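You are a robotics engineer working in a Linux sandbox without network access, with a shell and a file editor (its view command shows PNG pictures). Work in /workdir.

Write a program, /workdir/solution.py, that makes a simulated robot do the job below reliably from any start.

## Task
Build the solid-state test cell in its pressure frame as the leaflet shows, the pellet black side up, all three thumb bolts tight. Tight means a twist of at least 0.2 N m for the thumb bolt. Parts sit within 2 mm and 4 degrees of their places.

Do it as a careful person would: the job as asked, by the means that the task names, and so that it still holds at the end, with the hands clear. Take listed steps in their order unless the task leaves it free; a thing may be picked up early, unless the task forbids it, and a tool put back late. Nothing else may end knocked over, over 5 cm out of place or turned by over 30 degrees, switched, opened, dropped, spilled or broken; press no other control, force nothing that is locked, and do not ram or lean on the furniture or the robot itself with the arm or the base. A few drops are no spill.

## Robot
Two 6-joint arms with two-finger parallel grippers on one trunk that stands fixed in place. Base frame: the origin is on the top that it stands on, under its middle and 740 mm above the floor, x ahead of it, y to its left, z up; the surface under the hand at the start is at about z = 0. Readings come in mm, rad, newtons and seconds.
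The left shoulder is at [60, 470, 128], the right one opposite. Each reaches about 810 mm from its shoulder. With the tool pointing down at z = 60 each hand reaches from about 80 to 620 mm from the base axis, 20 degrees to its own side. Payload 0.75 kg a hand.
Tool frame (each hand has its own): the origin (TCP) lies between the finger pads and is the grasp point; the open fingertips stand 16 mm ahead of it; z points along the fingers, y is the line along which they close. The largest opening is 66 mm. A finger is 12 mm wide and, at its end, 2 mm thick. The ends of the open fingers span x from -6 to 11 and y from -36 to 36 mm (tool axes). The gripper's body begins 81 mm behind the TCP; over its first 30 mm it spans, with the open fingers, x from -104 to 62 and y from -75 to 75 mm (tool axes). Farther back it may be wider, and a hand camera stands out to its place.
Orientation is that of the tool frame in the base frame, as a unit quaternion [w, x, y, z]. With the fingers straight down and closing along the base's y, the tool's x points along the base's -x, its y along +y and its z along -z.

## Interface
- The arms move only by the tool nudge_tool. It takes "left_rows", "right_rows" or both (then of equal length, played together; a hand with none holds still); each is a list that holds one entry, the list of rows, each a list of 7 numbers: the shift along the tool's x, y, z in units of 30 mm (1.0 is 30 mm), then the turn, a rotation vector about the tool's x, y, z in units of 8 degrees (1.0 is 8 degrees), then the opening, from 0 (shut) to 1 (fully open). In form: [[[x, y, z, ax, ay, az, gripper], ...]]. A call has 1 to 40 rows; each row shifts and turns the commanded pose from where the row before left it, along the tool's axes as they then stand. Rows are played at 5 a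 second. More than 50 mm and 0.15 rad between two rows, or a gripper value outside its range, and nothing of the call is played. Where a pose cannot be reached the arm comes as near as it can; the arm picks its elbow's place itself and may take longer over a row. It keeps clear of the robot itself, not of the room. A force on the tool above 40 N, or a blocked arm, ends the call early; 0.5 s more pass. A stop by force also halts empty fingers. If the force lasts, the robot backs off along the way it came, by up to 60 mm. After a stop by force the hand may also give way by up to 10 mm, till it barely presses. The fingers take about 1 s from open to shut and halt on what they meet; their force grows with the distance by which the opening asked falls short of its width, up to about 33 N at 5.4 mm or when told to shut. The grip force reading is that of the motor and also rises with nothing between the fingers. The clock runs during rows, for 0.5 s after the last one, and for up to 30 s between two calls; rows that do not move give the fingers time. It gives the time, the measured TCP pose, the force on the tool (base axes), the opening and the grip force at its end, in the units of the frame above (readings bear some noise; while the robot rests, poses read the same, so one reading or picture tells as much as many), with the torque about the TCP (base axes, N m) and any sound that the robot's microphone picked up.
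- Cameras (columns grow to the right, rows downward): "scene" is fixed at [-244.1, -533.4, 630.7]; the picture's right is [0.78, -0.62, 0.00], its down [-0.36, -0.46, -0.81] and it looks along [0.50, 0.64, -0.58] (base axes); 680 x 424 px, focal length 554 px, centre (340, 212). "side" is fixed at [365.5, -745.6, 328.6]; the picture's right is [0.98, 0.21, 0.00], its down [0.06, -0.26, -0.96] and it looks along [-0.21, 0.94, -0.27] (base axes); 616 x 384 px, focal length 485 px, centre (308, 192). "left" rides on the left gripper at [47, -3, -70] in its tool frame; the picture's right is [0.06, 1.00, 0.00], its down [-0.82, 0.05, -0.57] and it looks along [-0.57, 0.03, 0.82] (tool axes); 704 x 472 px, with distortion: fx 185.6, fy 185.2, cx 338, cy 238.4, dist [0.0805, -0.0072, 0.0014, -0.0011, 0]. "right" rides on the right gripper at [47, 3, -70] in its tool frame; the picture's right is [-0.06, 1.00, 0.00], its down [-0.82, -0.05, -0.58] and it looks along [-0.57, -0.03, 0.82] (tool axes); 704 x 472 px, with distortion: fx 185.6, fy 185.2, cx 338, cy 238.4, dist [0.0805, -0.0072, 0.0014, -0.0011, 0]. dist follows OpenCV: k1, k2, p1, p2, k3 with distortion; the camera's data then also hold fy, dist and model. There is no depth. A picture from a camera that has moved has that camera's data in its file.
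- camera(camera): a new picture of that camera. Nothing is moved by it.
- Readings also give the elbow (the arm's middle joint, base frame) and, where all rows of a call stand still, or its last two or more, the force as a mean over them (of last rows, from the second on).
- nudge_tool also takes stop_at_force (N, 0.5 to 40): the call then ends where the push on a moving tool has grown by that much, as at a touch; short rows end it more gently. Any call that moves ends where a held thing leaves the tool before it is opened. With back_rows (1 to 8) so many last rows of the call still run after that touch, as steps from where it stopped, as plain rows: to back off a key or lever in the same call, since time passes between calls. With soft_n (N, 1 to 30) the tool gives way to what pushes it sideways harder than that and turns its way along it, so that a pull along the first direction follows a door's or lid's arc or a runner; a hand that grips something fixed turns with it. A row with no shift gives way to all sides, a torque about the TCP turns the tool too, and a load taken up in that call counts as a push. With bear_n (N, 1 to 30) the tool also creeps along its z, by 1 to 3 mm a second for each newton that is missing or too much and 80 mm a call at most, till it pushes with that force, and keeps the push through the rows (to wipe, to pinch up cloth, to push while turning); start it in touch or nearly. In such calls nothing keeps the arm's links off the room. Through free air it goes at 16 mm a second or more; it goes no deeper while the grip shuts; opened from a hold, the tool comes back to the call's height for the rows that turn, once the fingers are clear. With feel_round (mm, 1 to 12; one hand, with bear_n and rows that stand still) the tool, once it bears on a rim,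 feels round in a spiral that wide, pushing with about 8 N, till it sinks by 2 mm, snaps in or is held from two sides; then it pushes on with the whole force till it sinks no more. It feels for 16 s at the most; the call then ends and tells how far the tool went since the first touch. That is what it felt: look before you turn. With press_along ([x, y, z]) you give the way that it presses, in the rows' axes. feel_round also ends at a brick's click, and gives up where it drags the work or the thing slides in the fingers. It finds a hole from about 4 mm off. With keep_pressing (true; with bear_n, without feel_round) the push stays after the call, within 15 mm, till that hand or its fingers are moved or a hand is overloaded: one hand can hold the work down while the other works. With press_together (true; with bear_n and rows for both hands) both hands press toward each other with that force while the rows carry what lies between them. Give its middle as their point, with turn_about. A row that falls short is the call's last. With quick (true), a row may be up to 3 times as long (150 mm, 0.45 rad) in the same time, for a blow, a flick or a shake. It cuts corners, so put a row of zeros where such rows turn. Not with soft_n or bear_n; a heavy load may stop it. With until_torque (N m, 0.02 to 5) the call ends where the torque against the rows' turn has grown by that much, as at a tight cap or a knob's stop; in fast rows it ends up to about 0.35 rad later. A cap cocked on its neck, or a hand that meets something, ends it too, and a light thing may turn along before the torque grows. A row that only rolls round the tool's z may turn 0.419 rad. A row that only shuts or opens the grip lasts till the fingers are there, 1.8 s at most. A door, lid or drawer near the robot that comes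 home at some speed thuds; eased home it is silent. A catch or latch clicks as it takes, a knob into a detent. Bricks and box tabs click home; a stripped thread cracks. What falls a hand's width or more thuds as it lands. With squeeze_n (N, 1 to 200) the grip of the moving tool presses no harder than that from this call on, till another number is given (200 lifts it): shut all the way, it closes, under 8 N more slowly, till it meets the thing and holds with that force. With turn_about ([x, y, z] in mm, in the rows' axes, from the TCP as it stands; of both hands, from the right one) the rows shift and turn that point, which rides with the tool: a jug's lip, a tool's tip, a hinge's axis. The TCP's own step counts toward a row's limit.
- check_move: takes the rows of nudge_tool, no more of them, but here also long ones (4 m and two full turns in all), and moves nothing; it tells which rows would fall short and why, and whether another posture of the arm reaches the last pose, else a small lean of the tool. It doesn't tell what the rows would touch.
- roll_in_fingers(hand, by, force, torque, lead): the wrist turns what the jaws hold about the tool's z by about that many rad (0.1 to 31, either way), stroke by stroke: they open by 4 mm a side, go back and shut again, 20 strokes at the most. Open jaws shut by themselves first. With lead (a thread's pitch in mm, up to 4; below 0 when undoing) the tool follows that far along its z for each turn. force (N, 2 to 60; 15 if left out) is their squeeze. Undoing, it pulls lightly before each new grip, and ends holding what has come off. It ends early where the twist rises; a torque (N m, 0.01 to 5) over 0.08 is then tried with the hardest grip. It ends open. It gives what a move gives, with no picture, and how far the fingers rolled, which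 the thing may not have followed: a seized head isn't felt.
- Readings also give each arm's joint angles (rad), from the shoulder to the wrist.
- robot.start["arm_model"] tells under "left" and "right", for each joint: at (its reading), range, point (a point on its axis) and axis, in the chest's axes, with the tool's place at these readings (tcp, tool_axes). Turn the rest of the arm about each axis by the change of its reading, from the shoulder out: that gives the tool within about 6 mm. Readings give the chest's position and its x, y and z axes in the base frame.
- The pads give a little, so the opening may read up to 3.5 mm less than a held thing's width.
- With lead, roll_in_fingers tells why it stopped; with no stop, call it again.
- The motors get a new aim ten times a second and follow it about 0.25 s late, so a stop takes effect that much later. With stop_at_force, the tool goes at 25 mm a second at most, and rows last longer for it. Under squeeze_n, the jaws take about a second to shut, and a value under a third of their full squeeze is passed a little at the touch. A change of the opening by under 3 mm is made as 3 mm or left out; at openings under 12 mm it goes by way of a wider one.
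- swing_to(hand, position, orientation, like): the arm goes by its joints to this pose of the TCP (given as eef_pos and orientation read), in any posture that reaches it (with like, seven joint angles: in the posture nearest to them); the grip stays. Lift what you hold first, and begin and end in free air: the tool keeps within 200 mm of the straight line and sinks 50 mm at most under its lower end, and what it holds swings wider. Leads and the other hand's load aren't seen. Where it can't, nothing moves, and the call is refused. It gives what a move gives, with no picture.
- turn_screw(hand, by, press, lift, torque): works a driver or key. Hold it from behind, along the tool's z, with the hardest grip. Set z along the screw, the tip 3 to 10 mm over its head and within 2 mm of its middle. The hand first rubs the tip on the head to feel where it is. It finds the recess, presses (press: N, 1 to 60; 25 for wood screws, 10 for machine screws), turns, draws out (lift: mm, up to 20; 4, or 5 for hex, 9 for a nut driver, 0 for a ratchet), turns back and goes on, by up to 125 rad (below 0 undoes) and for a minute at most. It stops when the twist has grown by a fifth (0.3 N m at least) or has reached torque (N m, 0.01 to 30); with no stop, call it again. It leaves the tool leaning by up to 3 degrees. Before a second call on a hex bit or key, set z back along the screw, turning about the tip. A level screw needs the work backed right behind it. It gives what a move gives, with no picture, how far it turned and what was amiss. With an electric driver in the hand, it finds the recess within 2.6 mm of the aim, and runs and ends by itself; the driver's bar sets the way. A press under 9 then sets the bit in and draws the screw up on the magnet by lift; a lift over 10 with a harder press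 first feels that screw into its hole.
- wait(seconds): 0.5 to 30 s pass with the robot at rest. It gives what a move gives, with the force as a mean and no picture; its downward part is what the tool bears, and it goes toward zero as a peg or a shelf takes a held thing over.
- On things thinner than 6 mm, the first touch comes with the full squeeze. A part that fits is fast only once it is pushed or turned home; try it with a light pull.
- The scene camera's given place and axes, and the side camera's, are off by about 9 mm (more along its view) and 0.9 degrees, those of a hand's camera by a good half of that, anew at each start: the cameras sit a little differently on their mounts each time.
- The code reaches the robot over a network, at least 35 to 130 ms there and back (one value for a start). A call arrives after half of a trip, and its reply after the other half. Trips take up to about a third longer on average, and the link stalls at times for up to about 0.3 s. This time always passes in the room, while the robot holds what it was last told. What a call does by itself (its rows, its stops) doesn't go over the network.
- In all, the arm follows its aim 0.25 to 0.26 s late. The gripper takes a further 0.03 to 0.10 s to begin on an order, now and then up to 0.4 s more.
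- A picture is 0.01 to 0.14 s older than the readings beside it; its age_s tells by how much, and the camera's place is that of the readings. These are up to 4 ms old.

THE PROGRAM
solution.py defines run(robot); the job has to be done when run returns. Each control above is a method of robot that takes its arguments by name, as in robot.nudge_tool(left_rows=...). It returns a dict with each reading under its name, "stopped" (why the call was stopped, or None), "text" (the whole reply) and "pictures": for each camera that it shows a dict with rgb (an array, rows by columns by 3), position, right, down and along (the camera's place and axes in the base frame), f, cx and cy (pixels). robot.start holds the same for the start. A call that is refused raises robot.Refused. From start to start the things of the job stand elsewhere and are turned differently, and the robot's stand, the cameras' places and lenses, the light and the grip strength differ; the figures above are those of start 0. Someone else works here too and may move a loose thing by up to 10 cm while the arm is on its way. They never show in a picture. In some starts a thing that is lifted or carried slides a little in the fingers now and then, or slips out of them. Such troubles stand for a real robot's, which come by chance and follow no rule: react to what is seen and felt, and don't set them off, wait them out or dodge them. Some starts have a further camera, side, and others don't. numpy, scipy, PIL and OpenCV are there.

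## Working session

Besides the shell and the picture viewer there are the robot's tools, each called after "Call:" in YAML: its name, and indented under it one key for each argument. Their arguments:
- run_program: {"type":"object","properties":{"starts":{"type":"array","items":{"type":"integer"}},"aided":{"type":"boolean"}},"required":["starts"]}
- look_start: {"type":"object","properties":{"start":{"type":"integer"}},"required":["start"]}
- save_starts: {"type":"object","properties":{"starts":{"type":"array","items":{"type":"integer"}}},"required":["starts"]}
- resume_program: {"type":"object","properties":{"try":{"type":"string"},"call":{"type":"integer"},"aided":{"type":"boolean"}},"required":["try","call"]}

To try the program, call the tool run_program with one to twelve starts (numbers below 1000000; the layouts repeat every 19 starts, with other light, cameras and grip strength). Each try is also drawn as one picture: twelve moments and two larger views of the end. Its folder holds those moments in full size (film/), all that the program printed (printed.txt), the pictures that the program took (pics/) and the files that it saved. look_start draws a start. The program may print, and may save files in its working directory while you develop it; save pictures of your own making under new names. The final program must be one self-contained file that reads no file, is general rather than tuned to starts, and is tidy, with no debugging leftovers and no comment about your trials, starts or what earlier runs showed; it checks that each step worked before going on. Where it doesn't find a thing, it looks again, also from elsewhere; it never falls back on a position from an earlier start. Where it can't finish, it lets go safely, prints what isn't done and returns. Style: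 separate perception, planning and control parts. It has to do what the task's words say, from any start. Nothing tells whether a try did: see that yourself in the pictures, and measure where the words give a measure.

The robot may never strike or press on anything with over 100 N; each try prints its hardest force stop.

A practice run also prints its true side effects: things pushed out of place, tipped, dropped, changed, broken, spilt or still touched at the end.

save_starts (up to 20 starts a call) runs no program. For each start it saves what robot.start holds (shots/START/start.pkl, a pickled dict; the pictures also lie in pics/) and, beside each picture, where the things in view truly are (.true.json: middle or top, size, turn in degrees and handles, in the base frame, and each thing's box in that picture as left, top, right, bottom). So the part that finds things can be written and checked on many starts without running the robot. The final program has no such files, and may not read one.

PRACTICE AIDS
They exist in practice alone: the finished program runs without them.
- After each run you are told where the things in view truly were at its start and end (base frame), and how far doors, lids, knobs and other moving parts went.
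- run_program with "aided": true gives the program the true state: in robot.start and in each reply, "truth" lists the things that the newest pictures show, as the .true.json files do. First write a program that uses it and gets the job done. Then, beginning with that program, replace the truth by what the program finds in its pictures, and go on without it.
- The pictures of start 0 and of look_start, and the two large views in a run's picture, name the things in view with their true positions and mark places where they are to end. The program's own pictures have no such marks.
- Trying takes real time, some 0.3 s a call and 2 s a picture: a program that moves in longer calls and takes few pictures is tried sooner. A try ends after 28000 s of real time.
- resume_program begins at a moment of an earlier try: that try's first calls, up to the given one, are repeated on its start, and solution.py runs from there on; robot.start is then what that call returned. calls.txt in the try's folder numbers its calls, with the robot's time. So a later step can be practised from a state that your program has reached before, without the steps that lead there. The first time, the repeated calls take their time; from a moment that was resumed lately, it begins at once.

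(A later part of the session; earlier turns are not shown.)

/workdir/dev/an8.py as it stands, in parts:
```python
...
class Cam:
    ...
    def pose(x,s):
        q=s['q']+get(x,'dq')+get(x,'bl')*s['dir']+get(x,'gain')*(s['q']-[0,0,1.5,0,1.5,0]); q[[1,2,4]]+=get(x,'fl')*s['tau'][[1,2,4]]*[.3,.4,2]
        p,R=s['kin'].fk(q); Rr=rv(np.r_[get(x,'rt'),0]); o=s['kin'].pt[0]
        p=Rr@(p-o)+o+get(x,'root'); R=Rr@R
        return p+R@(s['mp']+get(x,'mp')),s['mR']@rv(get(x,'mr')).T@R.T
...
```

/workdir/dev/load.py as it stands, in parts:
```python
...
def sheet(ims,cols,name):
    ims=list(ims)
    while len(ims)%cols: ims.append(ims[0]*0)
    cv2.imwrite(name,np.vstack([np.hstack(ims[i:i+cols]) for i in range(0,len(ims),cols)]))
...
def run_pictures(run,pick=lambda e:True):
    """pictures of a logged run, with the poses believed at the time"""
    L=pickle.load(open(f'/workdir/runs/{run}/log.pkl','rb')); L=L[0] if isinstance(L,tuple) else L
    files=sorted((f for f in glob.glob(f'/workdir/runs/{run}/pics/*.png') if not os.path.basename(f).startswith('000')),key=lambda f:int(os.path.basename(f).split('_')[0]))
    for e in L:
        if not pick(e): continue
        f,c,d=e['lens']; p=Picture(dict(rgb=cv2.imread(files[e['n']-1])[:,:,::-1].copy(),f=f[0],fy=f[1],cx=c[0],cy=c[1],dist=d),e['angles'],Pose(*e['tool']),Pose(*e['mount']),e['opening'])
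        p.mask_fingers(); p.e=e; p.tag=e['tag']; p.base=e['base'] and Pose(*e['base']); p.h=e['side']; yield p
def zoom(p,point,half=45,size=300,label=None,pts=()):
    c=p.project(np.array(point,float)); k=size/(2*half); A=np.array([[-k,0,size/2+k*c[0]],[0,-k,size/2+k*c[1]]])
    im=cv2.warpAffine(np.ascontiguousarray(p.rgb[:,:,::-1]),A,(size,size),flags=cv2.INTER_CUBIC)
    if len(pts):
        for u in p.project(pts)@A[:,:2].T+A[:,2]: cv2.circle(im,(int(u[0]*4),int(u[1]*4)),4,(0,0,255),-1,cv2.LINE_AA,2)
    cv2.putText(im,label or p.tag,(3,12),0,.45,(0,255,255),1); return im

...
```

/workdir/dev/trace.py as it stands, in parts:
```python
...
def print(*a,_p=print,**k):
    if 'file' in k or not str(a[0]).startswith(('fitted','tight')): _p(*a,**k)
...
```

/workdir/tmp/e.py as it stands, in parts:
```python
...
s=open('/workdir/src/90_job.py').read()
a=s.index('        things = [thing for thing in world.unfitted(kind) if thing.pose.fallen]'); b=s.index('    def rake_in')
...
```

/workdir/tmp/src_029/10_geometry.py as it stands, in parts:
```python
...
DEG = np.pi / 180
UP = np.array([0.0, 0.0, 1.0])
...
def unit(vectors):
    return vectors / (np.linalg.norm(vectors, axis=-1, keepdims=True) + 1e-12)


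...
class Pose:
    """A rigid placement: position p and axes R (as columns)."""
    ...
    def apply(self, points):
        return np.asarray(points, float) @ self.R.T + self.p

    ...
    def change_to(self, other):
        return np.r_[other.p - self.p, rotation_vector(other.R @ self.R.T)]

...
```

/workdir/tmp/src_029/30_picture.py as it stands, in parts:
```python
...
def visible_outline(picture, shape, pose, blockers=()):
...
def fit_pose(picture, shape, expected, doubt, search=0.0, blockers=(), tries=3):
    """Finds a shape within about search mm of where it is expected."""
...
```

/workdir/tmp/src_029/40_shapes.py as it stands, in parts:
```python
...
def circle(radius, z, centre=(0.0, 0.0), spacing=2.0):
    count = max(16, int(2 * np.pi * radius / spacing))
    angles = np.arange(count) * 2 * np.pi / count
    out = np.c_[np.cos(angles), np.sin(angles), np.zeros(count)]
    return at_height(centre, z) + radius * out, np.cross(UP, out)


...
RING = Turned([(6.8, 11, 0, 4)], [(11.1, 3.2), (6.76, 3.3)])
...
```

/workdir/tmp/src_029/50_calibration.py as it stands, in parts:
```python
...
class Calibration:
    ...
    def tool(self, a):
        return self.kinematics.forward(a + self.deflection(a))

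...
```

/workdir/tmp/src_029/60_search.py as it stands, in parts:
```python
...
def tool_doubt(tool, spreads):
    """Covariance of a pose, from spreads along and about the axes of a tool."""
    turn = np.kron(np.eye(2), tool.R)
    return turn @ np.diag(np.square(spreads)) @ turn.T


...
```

```bash
cd /workdir; cat src/30_picture.py; cat dev/replay.py; cat dev/trace.py; cat dev/ed.py; cat src/50_calibration.py
```

```text
# =====================================================================
# Perception: pictures and the fitting of outlines
# =====================================================================

EDGE_COLOURS = np.array([[0.333, 0.333, 0.333], [-1.6, 1.6, 0.0], [0.6, 0.6, -1.2]], np.float32)

# Corners of the finger on the +y side, from its pad's plane, in tool axes.
FINGER_HULL = np.array([[-1.8, 0.0, 16.0], [7.3, 0.0, 16.0], [8.0, 1.3, 16.0], [-22.0, 5.5, -42.0], [22.0, 5.5, -42.0],
                        [-22.0, 30.0, -42.0], [22.0, 30.0, -42.0], [-22.0, 7.0, -66.0], [22.0, 7.0, -66.0],
                        [-22.0, 30.0, -66.0], [22.0, 30.0, -66.0]])


def camera_pose(data):
    axes = np.array([data["right"], data["down"], data["along"]], float).T
    return Pose(data["position"], Rotation.from_matrix(axes).as_matrix())


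class Picture:
    """A hand camera's picture, with the best known pose of the tool and of the camera on it."""

    def __init__(self, data, angles, tool, mount, opening):
        self.rgb = data["rgb"]
        self.size = np.array(self.rgb.shape[1::-1])
        self.focal = np.array([data["f"], data["fy"]], float)
        self.centre = np.array([data["cx"], data["cy"]], float)
        self.distortion = np.array(data["dist"], float)
        self.angles, self.tool, self.mount, self.opening = angles, tool, mount, opening
        self.masked = np.zeros(self.rgb.shape[:2], np.uint8)

    @property
    @lru_cache(maxsize=5)
    def colours(self):
        """Lightness and two colour differences, smoothed against the grain."""
        colours = cv2.transform(self.rgb.astype(np.float32), EDGE_COLOURS)
        return cv2.merge([cv2.GaussianBlur(plane, (0, 0), blur) for plane, blur in zip(cv2.split(colours), (0.5, 0.9, 0.9))])

    @property
    def camera(self):
        return self.tool @ self.mount

    def pixels(self, local):
        """Pixels of points given in the camera's axes; far outside for points out of view."""
        flat = local[..., :2] / np.maximum(local[..., 2:], 1e-3)
        x, y = flat[..., :1], flat[..., 1:]
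        r2 = np.minimum(x * x + y * y, 6.0)
        k1, k2, p1, p2, _ = self.distortion
        skew = np.concatenate([2 * p1 * x * y + p2 * (r2 + 2 * x * x), p1 * (r2 + 2 * y * y) + 2 * p2 * x * y], -1)
        bent = flat * (1 + k1 * r2 + k2 * r2 * r2) + np.where(r2 < 6.0, skew, 0.0)
        return np.clip(bent * self.focal + self.centre, -5000, 5000)

    def project(self, points):
        return self.pixels(self.camera.local(points))

    def mask_fingers(self):
        self.masked[:] = 0
        for side in (1, -1):
            corners = (FINGER_HULL + [0, self.opening / 2, 0]) * [1, side, 1]
            share = np.linspace(0, 1, 7)[:, None, None, None]
            local = self.mount.local((corners[:, None] * share + corners[None] * (1 - share)).reshape(-1, 3))
            outline = self.pixels(local[local[:, 2] > 5]).astype(np.int32)
            cv2.fillConvexPoly(self.masked, cv2.convexHull(outline), 1)
        self.masked = cv2.dilate(self.masked, np.ones((5, 5), np.uint8))

    def unexplained(self, solids, floor):
        """A mask without the known solids; of those that carry things at this height, only the outline is left out."""
        mask = 1 - self.masked
        for shape, pose in solids:
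            pixels = self.project(pose.apply(shape.surface))
            pixels = pixels[np.all((pixels > -60) & (pixels < self.size + 60), axis=1)].astype(np.int32)
            if len(pixels) > 2:
                cv2.polylines(mask, [cv2.convexHull(pixels)], True, 0, 9)
                if abs(pose.p[2] + shape.height - floor) > 0.6:
                    cv2.fillConvexPoly(mask, cv2.convexHull(pixels), 0)
        return mask

    def shows(self, pixels):
        inside = np.all((pixels > 3) & (pixels < self.size - 4), axis=-1)
        index = np.where(inside[..., None], pixels + 0.5, 0).astype(int)
        return inside & (self.masked[index[..., 1], index[..., 0]] == 0)

    def normals(self, points, tangents):
        pixels = self.project(points)
        return pixels, unit(self.project(points + 0.1 * tangents) - pixels)[..., ::-1] * [1, -1]

    def nearest_edges(self, pixels, normals, reach):
        """For each pixel, the offset along its normal to a strong edge nearby, and that edge's worth."""
        steps = np.arange(-reach - 1, reach + 1.01, 0.5)
        line = pixels[:, None] + steps[None, :, None] * normals[:, None]
        profile = sum(cv2.remap(self.colours, (line + side * normals[:, None, ::-1] * [1, -1]).astype(np.float32),
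                                None, cv2.INTER_CUBIC, borderMode=cv2.BORDER_REPLICATE) for side in (-1, 0, 1)) / 3
        slope = np.linalg.norm(profile[:, 2:] - profile[:, :-2], axis=2)
        slope /= 0.5 * profile[:, :, 0].mean(axis=1, keepdims=True) + 40
        before, here, after = slope[:, :-2], slope[:, 1:-1], slope[:, 2:]
        offsets = steps[2:-2] + np.clip(0.25 * (before - after) / np.minimum(before - 2 * here + after, -1e-9), -1, 1)
        strength = np.where((here >= before) & (here > after), here, 0.0)
        best = (np.minimum(strength, 0.3) * np.exp(-(offsets / reach) ** 2)).argmax(axis=1)
        rows = np.arange(len(best))
        return offsets[rows, best], np.clip((strength[rows, best] - 0.03) / 0.08, 0, 1)

    def best_shifts(self, pixels, normals, reach, count=1):
        """The pixel shifts at which an outline lies best on the picture's edges."""
        low = np.maximum(pixels.min(axis=0).astype(int) - reach - 6, 0)
        high = np.minimum(pixels.max(axis=0).astype(int) + reach + 7, self.size)
        window = np.s_[low[1]:high[1], low[0]:high[0]]
        soft = cv2.GaussianBlur(self.colours[window], (0, 0), 0.9)
        scale = (self.masked[window] == 0)[:, :, None] / (4 * soft[:, :, :1] + 320)
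        gx, gy = cv2.Sobel(soft, -1, 1, 0) * scale, cv2.Sobel(soft, -1, 0, 1) * scale
        xx, xy, yy = (np.pad((a * b).sum(axis=2), reach + 1) for a, b in ((gx, gx), (gx, gy), (gy, gy)))
        score = np.zeros((2 * reach + 1, 2 * reach + 1), np.float32)
        for (u, v), (nx, ny) in zip(np.round(pixels).astype(int) - low + 1, normals):
            near = np.s_[v:v + 2 * reach + 1, u:u + 2 * reach + 1]
            across = np.abs(nx * nx * xx[near] + 2 * nx * ny * xy[near] + ny * ny * yy[near])
            along = np.abs(xx[near] + yy[near] - across)
            score += np.clip(np.sqrt(across) - np.sqrt(along), -0.02, 0.07)
        rows, columns = np.nonzero(score == cv2.dilate(score, np.ones((5, 5), np.uint8)))
        order = np.argsort(-score[rows, columns])[:count]
        return np.c_[columns[order], rows[order]] - reach


class Fit:
    """A pose found in a picture. support: the share of the expected outline that lies on edges."""

    def __init__(self, pose, support=0.0, points=0, information=None):
        self.pose, self.support, self.points, self.information = pose, support, points, information


def visible_outline(picture, shape, pose, blockers=()):
    eye = picture.camera.p
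    points, tangents = shape.outline(pose.local(eye))
    points, tangents = pose.apply(points), tangents @ pose.R.T
    seen = picture.shows(picture.project(points))
    for other, place in blockers:
        seen &= ~other.hides(place.local(points), place.local(eye), -1.0)
    return points[seen], tangents[seen]


def refine_pose(picture, shape, start, expected, doubt, blockers, reaches):
    """Draws an outline onto the nearby edges. doubt: covariance of the pose about the expected one."""
    pose, prior = start, np.linalg.inv(doubt)
    for reach in reaches:
        points, tangents = visible_outline(picture, shape, pose, blockers)
        if len(points) < 8:
            return Fit(pose)
        pixels, normals = picture.normals(points, tangents)
        offsets, worth = picture.nearest_edges(pixels, normals, reach)
        edges, own = pixels + normals * offsets[:, None], pose.local(points)
        slopes = np.stack([((picture.project(points + 0.1 * axis) - pixels) * normals).sum(axis=1) / 0.1
                           for axis in np.eye(3)], axis=1)
        jacobian = np.c_[slopes, np.cross(points - pose.p, slopes)]
        for round_ in range(4):
            errors = ((picture.project(pose.apply(own)) - edges) * normals).sum(axis=1)
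            weights = worth / (1 + (errors / max(0.8, 0.6 * reach * 0.7 ** round_)) ** 2) ** 2 / 0.6 ** 2
            information = jacobian.T @ (jacobian * weights[:, None])
            pull = jacobian.T @ (weights * errors) + prior @ expected.change_to(pose)
            pose = pose.varied(-np.linalg.solve(information + prior, pull))
    agreed = float((worth * np.exp(-(errors / 0.9) ** 4)).sum())
    return Fit(pose, agreed / len(points), len(points), information)


def fit_pose(picture, shape, expected, doubt, search=0.0, blockers=(), tries=3):
    """Finds a shape within about search mm of where it is expected."""
    doubt = np.diag(np.square(doubt)) if np.ndim(doubt) == 1 else doubt
    points, tangents = visible_outline(picture, shape, expected, blockers)
    if len(points) < 8:
        return Fit(expected)
    if not search:
        return refine_pose(picture, shape, expected, expected, doubt, blockers, (3, 2, 2))
    pixels, normals = picture.normals(points, tangents)
    middle = points.mean(axis=0)
    slopes = np.array([picture.project(middle + axis) - picture.project(middle) for axis in np.eye(3)]).T
    spread = doubt[:3, :3] @ slopes.T @ np.linalg.inv(slopes @ doubt[:3, :3] @ slopes.T + 1e-3 * np.eye(2))
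    reach = int(np.clip(search * np.abs(slopes).max(), 3, 60))
    shifts = list(picture.best_shifts(pixels, normals, reach, tries)) + [np.zeros(2)] * (tries > 2)
    fits = [refine_pose(picture, shape, expected.shifted(spread @ shift), expected, doubt, blockers,
                        (6, 4, 3, 2, 2) if shape.radius > 40 else (3, 2, 2)) for shift in shifts]
    return max(fits, key=lambda fit: fit.support * min(1.0, fit.points / (0.7 * len(points))))
# job_at(run, n): a Job with the world and calibration of a logged moment
exec(open('/workdir/dev/an45.py').read().split("if __name__")[0]); import time
def job_at(run,n=-1):
    L,M=pickle.load(open(f'/workdir/runs/{run}/log.pkl','rb')); e=L[n-1 if n>0 else n]; s=int(run.split('start')[1])
    class R: start=pickle.load(open(f'/workdir/shots/{s if s<38 else s%19}/start.pkl','rb'))
    j=Job(R); w=j.world; o=world_of(e); w.base,w.things,w.fixtures=o.base,o.things,o.fixtures
    for h,c in CONTENTS.items():
        for t in w.things:
            if any(t.kind is k and np.linalg.norm(t.pose.p-w.fixtures[h].apply(np.array(p)))<12 for k,p in c): t.holder=h
    for a in j.arms: a.calibration.values[:]=[m for m in M if m[1]==a.side][-1][11]
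    return j


import pickle,sys,traceback
LOG,MOVES=[],[]; NOTES=open('notes.txt','w'); JOB=[]
def fmt(x): return np.round(x,2).tolist() if isinstance(x,(np.ndarray,float)) else x
def note(*a): print('%4d'%JOB[0].arms[0].link.readings['time_s'],*map(fmt,a),flush=True,file=NOTES)
def hook(owner,name,after=None,before=None):
    f=owner[name] if isinstance(owner,dict) else getattr(owner,name)
    def g(*a,**k):
        b=before and before(*a,**k); r=f(*a,**k)
        if after: after(r,b,*a,**k)
        return r
    owner.__setitem__(name,g) if isinstance(owner,dict) else setattr(owner,name,g)
def logged_look(p,_,arm):
    w=JOB[0].world; fr=sys._getframe(2); tag=fr.f_code.co_name+'<'+fr.f_back.f_code.co_name
    LOG.append(dict(n=len(LOG)+1,tag=tag,side=arm.side,angles=p.angles,tool=(p.tool.p,p.tool.R),mount=(p.mount.p,p.mount.R),opening=p.opening,lens=(p.focal,p.centre,p.distortion),
        base=w.base and (w.base.p,w.base.R),things=[(t.kind.name,t.pose.p,t.pose.R,t.fitted is not None) for t in w.things],fixtures=[(v.p,v.R) for v in w.fixtures.values()],
        hold=arm.hold and (arm.hold.kind.name,arm.hold.pose.p,arm.hold.pose.R),t=arm.link.readings['time_s'],step=JOB[0].to_fit[0][0].name if JOB[0].to_fit else 'tighten'))
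G=globals(); N=lambda:'#%d'%len(LOG)
hook(Arm,'look',logged_look)
for n in('swing','play'): hook(Arm,n,lambda r,b,arm,aim,n=n,**k:MOVES.append((n,arm.side,b[0],arm.aimed,b[1],arm.angles,arm.link.readings['time_s'],arm.hold and arm.hold.kind.name,arm.bias.copy(),arm.reading('moment'),arm.reading('force'),arm.calibration.values.copy())),lambda arm,*a,**k:(arm.aimed,arm.angles))
hook(Arm,'check',None,lambda arm,r:r['stopped'] and note('STOP',r['stopped'][:170]))
hook(Link,'call',lambda r,b,link,name,**k:[note('SOUND',l) for l in r['text'].split('\n') if 'sound' in l.lower() or 'hear' in l.lower()])
hook(Scout,'take_stock',lambda r,b,s:note('stock',len(s.world.things),len(s.world.fixtures),[len(a.calibration.base_sightings) for a in s.arms]))
hook(Scout,'survey',lambda r,b,s:note('survey',s.world.base.p,s.world.base.yaw/DEG,[len(a.calibration.base_sightings) for a in s.arms],[fmt(a.calibration.values[:6]/DEG) for a in s.arms]))
hook(Scout,'find',lambda r,b,s,t,near:note('found',t.kind.name,t.pose.p,'tilt',t.pose.tilt/DEG,'yaw',t.pose.yaw/DEG,'middle',t.pose.apply(UP*t.kind.shape.height/2),'near',near))
hook(G,'search_fallen',lambda r,b,p,shape,*a,**k:r.pose and note('  fallen',a[2],r.support,r.pose.apply(UP*shape.height/2),r.pose.tilt/DEG,r.pose.yaw/DEG))
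hook(Fitter,'rake',lambda r,b,f,k:note('raked',k.part.pose.p),lambda f,k:note('RAKE',k.part.kind.name,k.start,k.grip.kind.tips,k.slant/DEG,k.yaw/DEG,k.pull))
hook(Fitter,'set_down',None,lambda f,a,pl,*x:note('SET DOWN',pl.p,pl.tilt/DEG))
hook(G,'search',lambda r,b,p,shape,*a,**k:r.pose and note('  search',round(shape.radius),shape.height,r.support,r.pose and r.pose.p))
hook(G,'see_loose',lambda r,b,p,t,pl,w,s,hd:note('  loose',N(),r.pose.p-pl.p,r.support,r.points,tint(p,r.pose.apply(LOOKS[t.kind.shape].probe)) if s>5 else ''))
hook(G,'see_held',lambda r,b,p,h,w:note('  held',N(),p.tool.R.T@(p.tool@h.pose).change_to(r.pose)[:3],p.tool.R.T@(p.tool@h.pose).change_to(r.pose)[3:]/DEG,r.support,r.points,'z',r.pose.p[2]))
hook(G,'see_base',lambda r,b,p,w,*a:note('  base',N(),r and np.r_[w.base.change_to(r.pose if hasattr(r,'pose') else r)[:3],wrap(r.yaw-w.base.yaw)/DEG]))
hook(G,'see_fitted',lambda r,b,p,t,ex,w,*a,**k:note('  fitted',t[0].kind.name,w.base.local(r.pose.p),r.pose.tilt/DEG,r.support,r.points))
hook(Fitter,'take',lambda r,b,f,t:note('  hold',t.arm.hold.pose.p,t.arm.opening,t.arm.reading('finger_force')),lambda f,t:note('TAKE',t.thing.kind.name,t.arm.side,round(t.lean/DEG),t.thing.pose.p,round(t.thing.pose.tilt/DEG)))
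def fed(r,b,f,arm,tool,depth):
    pt=arm.hold.pose.p; D=[np.r_[arm.calibration.tool(m[5]).apply(pt)-tool.apply(pt),m[10][2]] for m in MOVES[b:] if m[0]=='swing']
    note('  feed',round(depth,1),len(D),'end %.1f(%.1f,%.1f)%.0fN |'%(D[-1][2],D[-1][0],D[-1][1],D[-1][3]),' '.join('%.1f(%.1f,%.1f)%.0f'%(d[2],d[0],d[1],d[3]) for d in D))
hook(Arm,'feel_floor',lambda r,b,arm,*a:note('  floor',r,arm.reading('force')[2]))
hook(Fitter,'feed',fed,lambda *a:len(MOVES))
hook(G,'see_bolt_tip',lambda r,b,ps,bolt:note('  tip',N(),r.p-bolt.p))
hook(Fitter,'drop_in',lambda r,b,f,arm:note('  drop_in',r,arm.opening))
hook(Fitter,'check_seat',lambda r,b,f,t,*a:note('SEAT',t.kind.name,r))
hook(G,'search_leaflet',lambda r,b,*a:note('  leaflet',r.support,r.pose and np.r_[r.pose.p[:2],r.pose.yaw/DEG]))
hook(Turner,'tighten',None,lambda t:note('TIGHTEN',t.arm.side,t.strokes.lean/DEG,(t.strokes.first-t.strokes.last)/DEG))
hook(Turner,'watch',lambda r,b,t:note('  bolt',N(),r))
hook(Arm,'turn',lambda r,b,arm,way,tq:note('  turn',r,round(wrap(arm.tool.yaw-way[-1].yaw)/DEG),arm.reading('moment'),arm.miss(way[-1],HUB),arm.opening))
hook(Turner,'torque_up',lambda r,b,t:note('  torque',r,' '.join('%.1f:%.2f'%(wrap(yaw_and_lean(t.arm.calibration.tool(m[5]))[0]-t.strokes.first)/DEG,m[9][2]) for m in MOVES[b:] if m[0]=='swing')),lambda t:len(MOVES))
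hook(Job,'recover',None,lambda j,t:note('RECOVER',t))
hook(Job,'give_up',None,lambda j,t:note('GIVE UP',t))
hook(Job,'__init__',lambda r,b,j,robot:JOB.append(j))
def print(*a,_p=print,**k):
    if 'file' in k or not str(a[0]).startswith(('fitted','tight')): _p(*a,**k)
_run=run
def run(robot):
    try: _run(robot); note('END')
    finally: pickle.dump((LOG,MOVES),open('log.pkl','wb'))
def edit(f,*pairs):
    f+='' if f.endswith('.py') else '.py'
    s=open('/workdir/src/'+f).read()
    for a,b in pairs:
        assert s.count(a)==1,(f,a,s.count(a)); s=s.replace(a,b)
    open('/workdir/src/'+f,'w').write(s)


# =====================================================================
# Perception: where the tool and its camera truly are
# =====================================================================

class Calibration:
    """One arm's hidden errors: joint offsets, bending under weight, and the camera's seat on the hand."""

    DOUBT = np.r_[np.full(6, 0.03), 0.002, 0.002, 0.02, 0.02, np.full(3, 5.0), np.full(3, 0.01)]
    USUAL_TORQUE = np.array([0.0, 6.0, 3.4, 0.0, 0.0, 0.0])

    def __init__(self, kinematics, nominal_mount):
        self.kinematics, self.nominal_mount = kinematics, nominal_mount
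        self.values = np.zeros(len(self.DOUBT))
        self.finger_sightings, self.base_sightings = [], []

    def deflection(self, a):
        load = self.kinematics.weight_torque(a) - self.USUAL_TORQUE
        return self.values[:6] + np.r_[0.0, self.values[6:10], 0.0] * load

    def tool(self, a):
        return self.kinematics.forward(a + self.deflection(a))

    def angles_for(self, pose):
        """The joint readings at which the tool truly has this pose."""
        a = self.kinematics.inverse(pose)
        return a - self.deflection(a - self.values[:6])

    @property
    def mount(self):
        return self.nominal_mount.varied(self.values[10:])

    def note_fingers(self, picture, fit):
        turn = np.kron(np.eye(2), picture.tool.R)
        doubt = np.linalg.inv(turn.T @ fit.information @ turn) * 4 + np.diag(np.square([0.15] * 3 + [0.002] * 3))
        self.finger_sightings.append((picture.camera.inverse() @ fit.pose, np.linalg.cholesky(np.linalg.inv(doubt)).T))

    def note_base(self, picture, fit):
        doubt = np.linalg.inv(fit.information + 1e-6 * np.eye(6)) + reading_doubt(picture, fit.pose.p)
        self.base_sightings.append((picture.angles, picture.camera.inverse() @ fit.pose,
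                                    np.linalg.cholesky(np.linalg.inv(doubt)).T))

    def misfits(self, base):
        mount = self.mount
        parts = [weight @ Pose(np.zeros(3)).change_to(mount @ seen) for seen, weight in self.finger_sightings]
        parts += [weight @ base.change_to(self.tool(a) @ mount @ seen) for a, seen, weight in self.base_sightings]
        return [part / (1 + part @ part / 30) ** 0.25 for part in parts] + [self.values / self.DOUBT]


def reading_doubt(picture, point, shift=0.35, turn=0.002):
    """Covariance of a thing's pose that comes from the unknown rest of the camera's own pose."""
    carry = np.eye(6)
    carry[:3, 3:] = np.cross(np.eye(3), point - picture.camera.p).T
    return carry @ np.diag(np.square([shift] * 3 + [turn] * 3)) @ carry.T


def calibrate(calibrations, base):
    """Fits both arms' errors and the base's place on the table to all sightings; returns that place."""
    count = len(Calibration.DOUBT)

    def misfits(x):
        moved = base.varied(np.array([x[0], x[1], 0, 0, 0, x[2]]))
        parts = [x[:3] / [50.0, 50.0, 1.0]]
        for i, calibration in enumerate(calibrations):
            calibration.values = x[3 + i * count:3 + (i + 1) * count]
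            parts += calibration.misfits(moved)
        return np.concatenate(parts)

    x = np.concatenate([np.zeros(3)] + [c.values for c in calibrations])
    scale = np.concatenate([[5.0, 5.0, 0.02]] + [c.DOUBT for c in calibrations])
    x = least_squares(misfits, x, x_scale=scale, max_nfev=8).x
    misfits(x)
    return base.varied(np.array([x[0], x[1], 0, 0, 0, x[2]]))


def find_fingertips(picture):
    shape, doubt = Fingertips(picture.opening), [6.0] * 3 + [0.012] * 3
    picture.masked[:] = 0
    fits = [fit_pose(picture, shape, picture.tool.shifted(depth * picture.camera.R[:, 2]), doubt, 16.0, tries=2)
            for depth in (-12, -6, 0, 6, 12)]
    picture.mask_fingers()
    return max(fits, key=lambda fit: fit.support)
```

```bash
cd /workdir; cat dev/an45.py | head -60; cat dev/zh.py; ls runs | grep -E '^02[89]' | tr '\n' ' '
```

```text
exec(open('/workdir/dev/load.py').read())
K={k.name:k for k in vars(Kinds).values() if isinstance(k,Kind)}
def world_of(e):
    w=World(); w.base=Pose(*e['base'])
    for n,p,R,f in e['things']:
        t=Thing(K[n],Pose(p,R)); t.fitted=w.base.inverse()@t.pose if f else None; w.things.append(t)
    for s,(p,R) in zip((RACK,TRAY,LEAFLET),e['fixtures']): w.fixtures[s]=Pose(p,R)
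    return w
if __name__=='__main__':
  for run,ns in (('025_start59',range(104,117)),('025_start64',range(40,52))):
    for p in run_pictures(run,lambda e:e['n'] in ns and e['hold']):
        w=world_of(p.e); k=K[p.e['hold'][0]]; th=[t for t in w.things if t.kind is k and t.fitted is None][0]
        h=Hold(th,Pose(*p.e['hold'][1:]),0.85,None); f=see_held(p,h,w); print(run,p.e['n'],k.name,(p.tool@h.pose).change_to(f.pose)*[1,1,1,57,57,57],round(f.support,2))
  for run in sorted(glob.glob('runs/02[235]_start*/log.pkl')):
    run=run.split('/')[1]; L=pickle.load(open(f'runs/{run}/log.pkl','rb')); L=L[0] if isinstance(L,tuple) else L
    j=[e['n'] for e in L if e['step']=='steel jacket' and e['tag'].startswith('insert')][-1:]
    pp=[e['n'] for e in L if e['step']=='pellet' and (e['tag'].startswith('insert') or e['tag'].startswith('visit<look_round'))][-3:]
    out=[]
    for q in run_pictures(run,lambda e:e['n'] in j+pp):
        w=world_of(q.e); mates=[t for t in w.things if t.kind is Kinds.body]+[t for t in w.things if t.kind is Kinds.jacket and t.fitted]
        base=see_base(q,w) or w.base
        fit=see_fitted(q,mates,base@mates[0].fitted,w,None,0.7); top=(base@Pose(at_height(base.local(fit.pose.p),71.))).p
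        out.append('%s%d:%d'%(q.e['step'][-6:-5].upper()+q.tag[0],q.e['n'],shows_pellet(q,top)))
    if out: print(run,*out)
exec(open('/workdir/dev/load.py').read())
# usage: zh.py run half n...  (zoom on the held part's underside, with its outline; plain below)
run,half=sys.argv[1],float(sys.argv[2]); ns=[int(a) for a in sys.argv[3:]]
P=list(run_pictures(run,lambda e:e['n'] in ns)); A=[];B=[]
K={k.name:k for k in vars(Kinds).values() if isinstance(k,Kind)}
for p in P:
    name,hp,hR=p.e['hold']; pose=p.tool@Pose(hp,hR); sh=K[name].shape
    pts,_=visible_outline(p,sh,pose,[]); c=pose.apply(UP*min(sh.height/2,30))
    A.append(zoom(p,c,half,400,'#%d'%p.e['n'],pts)); B.append(zoom(p,c,half,400,'#%d'%p.e['n']))
sheet(A+B,len(P),'/workdir/tmp/z.png')
028_start105 028_start106 028_start107 028_start110 028_start112 028_start78 028_start79 028_start82 028_start84 028_start90 028_start92 028_start94 029_start101 029_start103 029_start104 029_start111 029_start124 029_start125 029_start126 029_start129 029_start131 029_start95 029_start98 029_start99 
```

```bash
cd /workdir; cat dev/load.py; cat > tmp/r1.py <<'E'
exec(open('/workdir/dev/replay.py').read())
import itertools
A=[];B=[]
for run in ['029_start98','029_start101','029_start103','029_start131','028_start105','028_start82']:
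    L,M=pickle.load(open(f'runs/{run}/log.pkl','rb'))
    ns=[e['n'] for e in L if e['hold'] and 'ring' in e['hold'][0] and e['tag'].startswith('watch_hold<take')][:1]
    for p in run_pictures(run,lambda e:e['n'] in ns):
        name,hp,hR=p.e['hold']; pose=p.tool@Pose(hp,hR); sh=RING
        pts,_=visible_outline(p,sh,pose,[]); c=pose.apply(UP*2)
        A.append(zoom(p,c,20,300,'%s #%d'%(run[4:],p.e['n']),pts)); B.append(zoom(p,c,20,300,'#%d'%p.e['n']))
sheet(A+B,len(A),'/workdir/tmp/z.png')
E
python3 tmp/r1.py
```

```text
import glob,pickle,sys
for f in sorted(glob.glob('/workdir/src/*.py')): exec(compile(open(f).read(),f,'exec'))
np.set_printoptions(linewidth=220,suppress=True,precision=2)
def old_pictures(run):
    """pictures of the early data runs with nominal poses"""
    L=pickle.load(open(f'/workdir/runs/{run}/log.pkl','rb')); st=L[0]['r']; last=st; out=[]
    K={h:Kinematics(st['arm_model'][h],np.array([0,0,128.])) for h in('left','right')}
    rd=lambda r,h:np.array(r[h+'_joint angles'])[JOINTS]*K[h].signs
    M={h:Pose(st[h+'_eef_pos'],Rotation.from_quat(np.roll(st[h+'_orientation'],-1)).as_matrix()).inverse()@camera_pose(st['pictures'][h]) for h in K}
    for e in L:
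        if 'left_eef_pos' in e['r']: last=e['r']
        if e['call']=='camera' and e['kw']['camera'] in K:
            h=e['kw']['camera']; a=rd(last,h)
            p=Picture(e['r']['pictures'][h],a,K[h].forward(a),M[h],last[h+'_opening']); p.h=h; p.tag=e['tag']; p.truth=e['r'].get('truth'); out.append(p)
    return out,K,M,st
def sheet(ims,cols,name):
    ims=list(ims)
    while len(ims)%cols: ims.append(ims[0]*0)
    cv2.imwrite(name,np.vstack([np.hstack(ims[i:i+cols]) for i in range(0,len(ims),cols)]))
def crop(pic,pts,size=300,half=None,extra=(),centre=None):
    uv=pic.project(pts); c=(uv.min(0)+uv.max(0))/2 if centre is None else centre; half=half or np.ptp(uv,axis=0).max()/2+8; k=size/(2*half)
    A=np.array([[k,0,size/2-k*c[0]],[0,k,size/2-k*c[1]]]); im=cv2.warpAffine(np.ascontiguousarray(pic.rgb[:,:,::-1]),A,(size,size),flags=cv2.INTER_CUBIC)
    for col,P in[((0,0,255),pts)]+list(extra):
        if len(P):
            for u in pic.project(P)@A[:,:2].T+A[:,2]: cv2.circle(im,(int(u[0]*4),int(u[1]*4)),4,col,-1,cv2.LINE_AA,2)
    return im

def old_calibrated(st_,fingers=True):
    P,K,M,st=old_pictures(f'011_start{st_}'); C={h:Calibration(K[h],M[h]) for h in K}
    t=[t for t in st['truth'] if t['name']=='pressure frame base'][0]; base=Pose(at_height(t['centre'],0),rot_z(t['yaw']*DEG))
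    def update():
        for p in P: p.tool=C[p.h].tool(p.angles); p.mount=C[p.h].mount; p.mask_fingers()
    if fingers:
        for h in K:
            for p in [p for p in P if p.h==h and p.tag=='survey'][:2]:
                f=find_fingertips(p)
                if f.support>.6: C[h].note_fingers(p,f)
        base=calibrate(list(C.values()),base)
    update()
    for search,doubt in((35,[15]*3+[.05]*3),(4,[3]*3+[.02]*3)):
        for h in K: C[h].base_sightings=[]
        for p in P:
            f=fit_pose(p,BASE,base,doubt,search); p.basefit=f
            if f.support*f.points>(100 if search>10 else 70) and f.support>.75: C[p.h].note_base(p,f)
        base=calibrate(list(C.values()),base); update()
    return P,C,base,st
def calibrated_pictures():
    D=pickle.load(open('/workdir/tmp/cal.pkl','rb'))
    for s,(P,base,truth) in D.items():
        for p in P: p.start=s; p.base=base; yield p
def revive(p):
    q=Picture(dict(rgb=p.rgb,f=p.focal[0],fy=p.focal[1],cx=p.centre[0],cy=p.centre[1],dist=p.distortion),p.angles,p.tool,p.mount,p.opening); q.mask_fingers()
    for k in('tag','truth','h','start','base'): setattr(q,k,getattr(p,k,None))
    return q

import os
def run_pictures(run,pick=lambda e:True):
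    """pictures of a logged run, with the poses believed at the time"""
    L=pickle.load(open(f'/workdir/runs/{run}/log.pkl','rb')); L=L[0] if isinstance(L,tuple) else L
    files=sorted((f for f in glob.glob(f'/workdir/runs/{run}/pics/*.png') if not os.path.basename(f).startswith('000')),key=lambda f:int(os.path.basename(f).split('_')[0]))
    for e in L:
        if not pick(e): continue
        f,c,d=e['lens']; p=Picture(dict(rgb=cv2.imread(files[e['n']-1])[:,:,::-1].copy(),f=f[0],fy=f[1],cx=c[0],cy=c[1],dist=d),e['angles'],Pose(*e['tool']),Pose(*e['mount']),e['opening'])
        p.mask_fingers(); p.e=e; p.tag=e['tag']; p.base=e['base'] and Pose(*e['base']); p.h=e['side']; yield p
def zoom(p,point,half=45,size=300,label=None,pts=()):
    c=p.project(np.array(point,float)); k=size/(2*half); A=np.array([[-k,0,size/2+k*c[0]],[0,-k,size/2+k*c[1]]])
    im=cv2.warpAffine(np.ascontiguousarray(p.rgb[:,:,::-1]),A,(size,size),flags=cv2.INTER_CUBIC)
    if len(pts):
        for u in p.project(pts)@A[:,:2].T+A[:,2]: cv2.circle(im,(int(u[0]*4),int(u[1]*4)),4,(0,0,255),-1,cv2.LINE_AA,2)
    cv2.putText(im,label or p.tag,(3,12),0,.45,(0,255,255),1); return im

def survey_set(run,calibrated=True):
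    """survey pictures with the run's final calibration recovered from its logged base pictures"""
    s=int(run.split('start')[1]); st=pickle.load(open(f'/workdir/shots/{s if s<38 else s%19}/start.pkl','rb'))
    class R: start=st
    W=World(); L=Link(R); A={h:Arm(L,h,W) for h in('left','right')}
    P=list(run_pictures(run,lambda e:e['tag'] in('survey','fingers','base')))
    for h in A: A[h].calibration.nominal_mount=[p for p in P if p.h==h][0].mount
    for p in P: p.arm=A[p.h]
    def update():
        for p in P: p.tool=p.arm.calibration.tool(p.angles); p.mount=p.arm.calibration.mount; p.mask_fingers()
    update()
    for p in P:
        if p.tag=='fingers':
            f=find_fingertips(p)
            if f.support>.6: p.arm.calibration.note_fingers(p,f)
    C=[a.calibration for a in A.values()]; base=calibrate(C,P[0].base); update()
    if calibrated:
        for search,doubt in((35,[15]*3+[.05]*3),(4,[3]*3+[.02]*3)):
            for c in C: c.base_sightings=[]
            for p in P:
                if p.tag=='base' or calibrated=='all':
                    f=fit_pose(p,BASE,base,doubt,search)
                    if f.support*f.points>70 and f.support>.7: p.arm.calibration.note_base(p,f)
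            base=calibrate(C,base); update()
    return P,A,base
```

View /workdir/tmp/z.png

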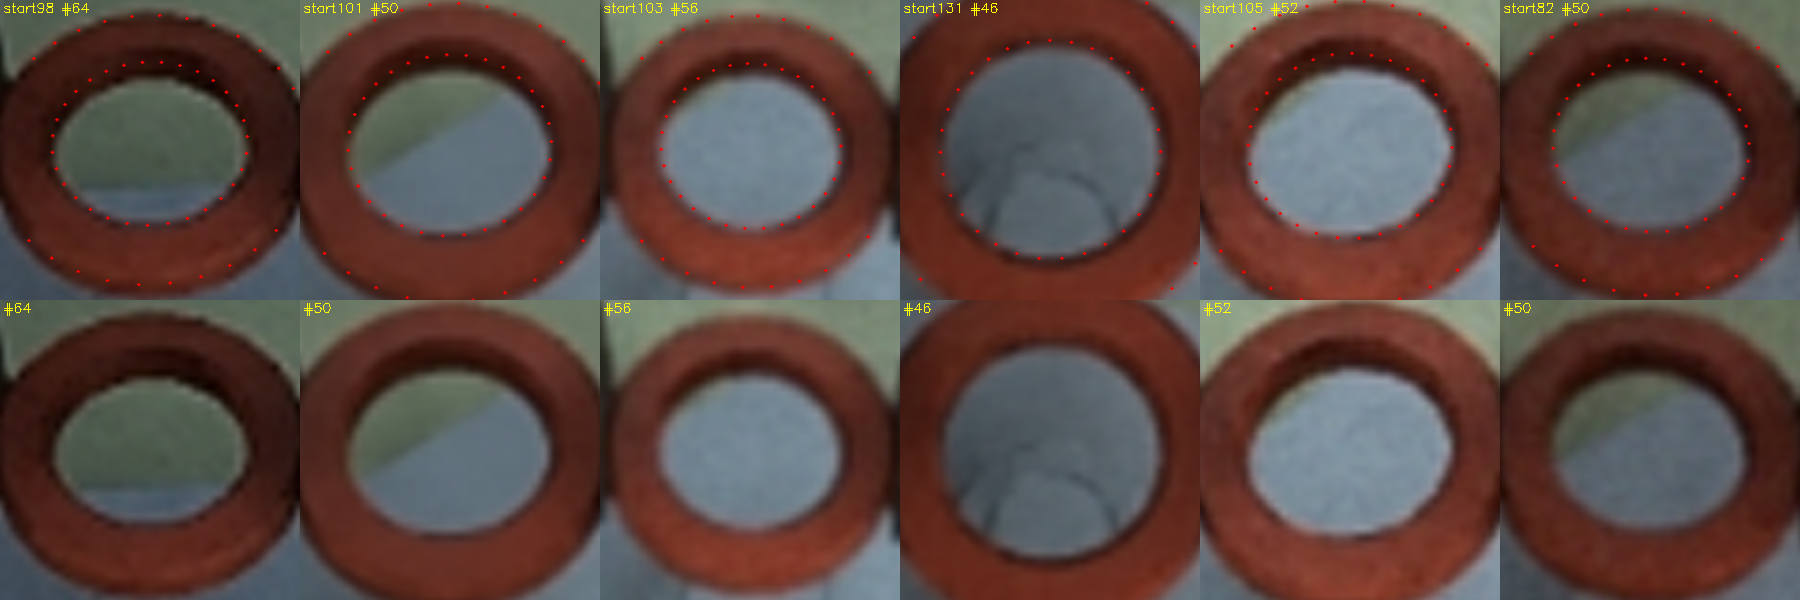

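```bash
cd /workdir; cat > tmp/r2.py <<'E'
exec(open('/workdir/dev/replay.py').read())
D=[]
for f in sorted(glob.glob('runs/02[789]_start*/log.pkl')):
    run=f.split('/')[1]
    anchor=None
    for p in run_pictures(run,lambda e:e['hold'] and 'ring' in e['hold'][0] and e['tag'].startswith('watch_hold')):
        if p.e['tag'].endswith('<take'): anchor=Pose(*p.e['hold'][1:]); k=0
        k+=1
        # crop to save memory
        D.append((run,p.e['n'],p.e['tag'],k,anchor,p.e))
pickle.dump([(r,n,t,k,(a.p,a.R)) for r,n,t,k,a,e in D],open('tmp/ringheld.pkl','wb')); print(len(D))
E
python3 tmp/r2.py
cat > tmp/r3.py <<'E'
exec(open('/workdir/dev/replay.py').read())
class Hoop:
    def __init__(s,inner,outer,height,rounding,mid=2.0): s.inner,s.radius,s.height,s.rounding,s.mid=inner,outer,height,rounding,mid
    def outline(s,eye):
        middle,along=circle((s.inner+s.radius)/2,s.mid,spacing=1.4)
        across=unit(np.cross(along,eye-middle)); out=np.cross(along,UP)
        corner=np.sign((across*out).sum(1,keepdims=True))*out*((s.radius-s.inner)/2-s.rounding)+np.sign(across[:,2:])*UP*(s.height/2-s.rounding)
        off=corner+s.rounding*across
        return np.vstack([middle+off,middle-off]),np.vstack([along,along])
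if __name__=='__main__':
  D=pickle.load(open('tmp/ringheld.pkl','rb'))
  P=[]
  for run in sorted({d[0] for d in D}):
    ds={d[1]:d for d in D if d[0]==run and d[3]==1}
    ds=dict(list(ds.items())[:2])
    for p in run_pictures(run,lambda e:e['n'] in ds): p.anchor=Pose(*ds[p.e['n']][4]); p.run=run; P.append(p)
  print(len(P))
  for name,sh in [('old',RING)]+[((i,o,h,r),Hoop(i,o,h,r)) for i,o,h,r in [(6.8,11,4,2),(6.8,11,4,1.5),(6.8,11,4,1),(6.8,11,4,.5),(6.7,11.1,4,2),(6.7,11.1,4,1.5),(6.6,11,4,1.5),(6.6,11.2,4,2),(6.5,11,4,2)]]:
    R=[]
    for p in P:
        ex=p.tool@p.anchor
        f=fit_pose(p,sh,ex,tool_doubt(p.tool,[1,.8,.7,.012,.012,.012]),3.0)
        g=fit_pose(p,sh,ex,tool_doubt(p.tool,[1,.8,.7,.02,.08,.012]),3.0)
        c=ex.change_to(f.pose); d=ex.change_to(g.pose)
        R.append(np.r_[f.support,p.tool.R.T@c[:3],g.support,p.tool.R.T@d[:3],(p.tool.R.T@d[3:])[1]/DEG])
    R=np.array(R); print(name,np.median(R,0),'sd',np.median(np.abs(R-np.median(R,0)),0)*1.5)
E
python3 tmp/r3.py
```

```text
219
68
old [ 0.63  0.21 -0.01 -0.17  0.66  0.03  0.    0.15 -3.47] sd [0.07 0.16 0.09 0.22 0.08 0.11 0.09 0.13 1.89]
(6.8, 11, 4, 2) [ 0.74  0.01 -0.   -0.26  0.75  0.02 -0.01 -0.25  0.5 ] sd [0.15 0.16 0.1  0.26 0.16 0.13 0.09 0.2  1.64]
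(6.8, 11, 4, 1.5) [ 0.97  0.05 -0.   -0.34  0.97  0.08  0.   -0.46  0.32] sd [0.03 0.16 0.1  0.21 0.03 0.12 0.09 0.15 1.32]
(6.8, 11, 4, 1) [ 1.   -0.05  0.   -0.17  1.   -0.1   0.   -0.15 -0.56] sd [0.01 0.15 0.1  0.27 0.   0.16 0.11 0.24 0.97]
(6.8, 11, 4, 0.5) [ 0.96 -0.22  0.02  0.13  0.97 -0.42  0.02  0.35 -2.17] sd [0.04 0.14 0.08 0.3  0.03 0.16 0.11 0.22 1.18]
(6.7, 11.1, 4, 2) [ 0.91  0.08 -0.01 -0.42  0.93  0.07 -0.01 -0.41  0.27] sd [0.08 0.13 0.1  0.2  0.08 0.13 0.1  0.14 1.17]
(6.7, 11.1, 4, 1.5) [ 0.99  0.02 -0.   -0.37  1.    0.02 -0.   -0.38 -0.08] sd [0.01 0.18 0.11 0.26 0.01 0.16 0.12 0.2  0.92]
(6.6, 11, 4, 1.5) [ 0.99  0.31  0.   -0.87  0.99  0.17  0.   -0.69 -1.1 ] sd [0.01 0.18 0.1  0.25 0.01 0.16 0.12 0.21 0.93]
(6.6, 11.2, 4, 2) [ 0.98  0.07  0.   -0.44  0.98  0.08  0.   -0.5   0.02] sd [0.03 0.18 0.11 0.2  0.02 0.16 0.11 0.18 1.34]
(6.5, 11, 4, 2) [ 0.96  0.46 -0.01 -1.15  0.96  0.26 -0.01 -0.89 -1.6 ] sd [0.04 0.16 0.11 0.26 0.04 0.15 0.12 0.19 1.01]
```

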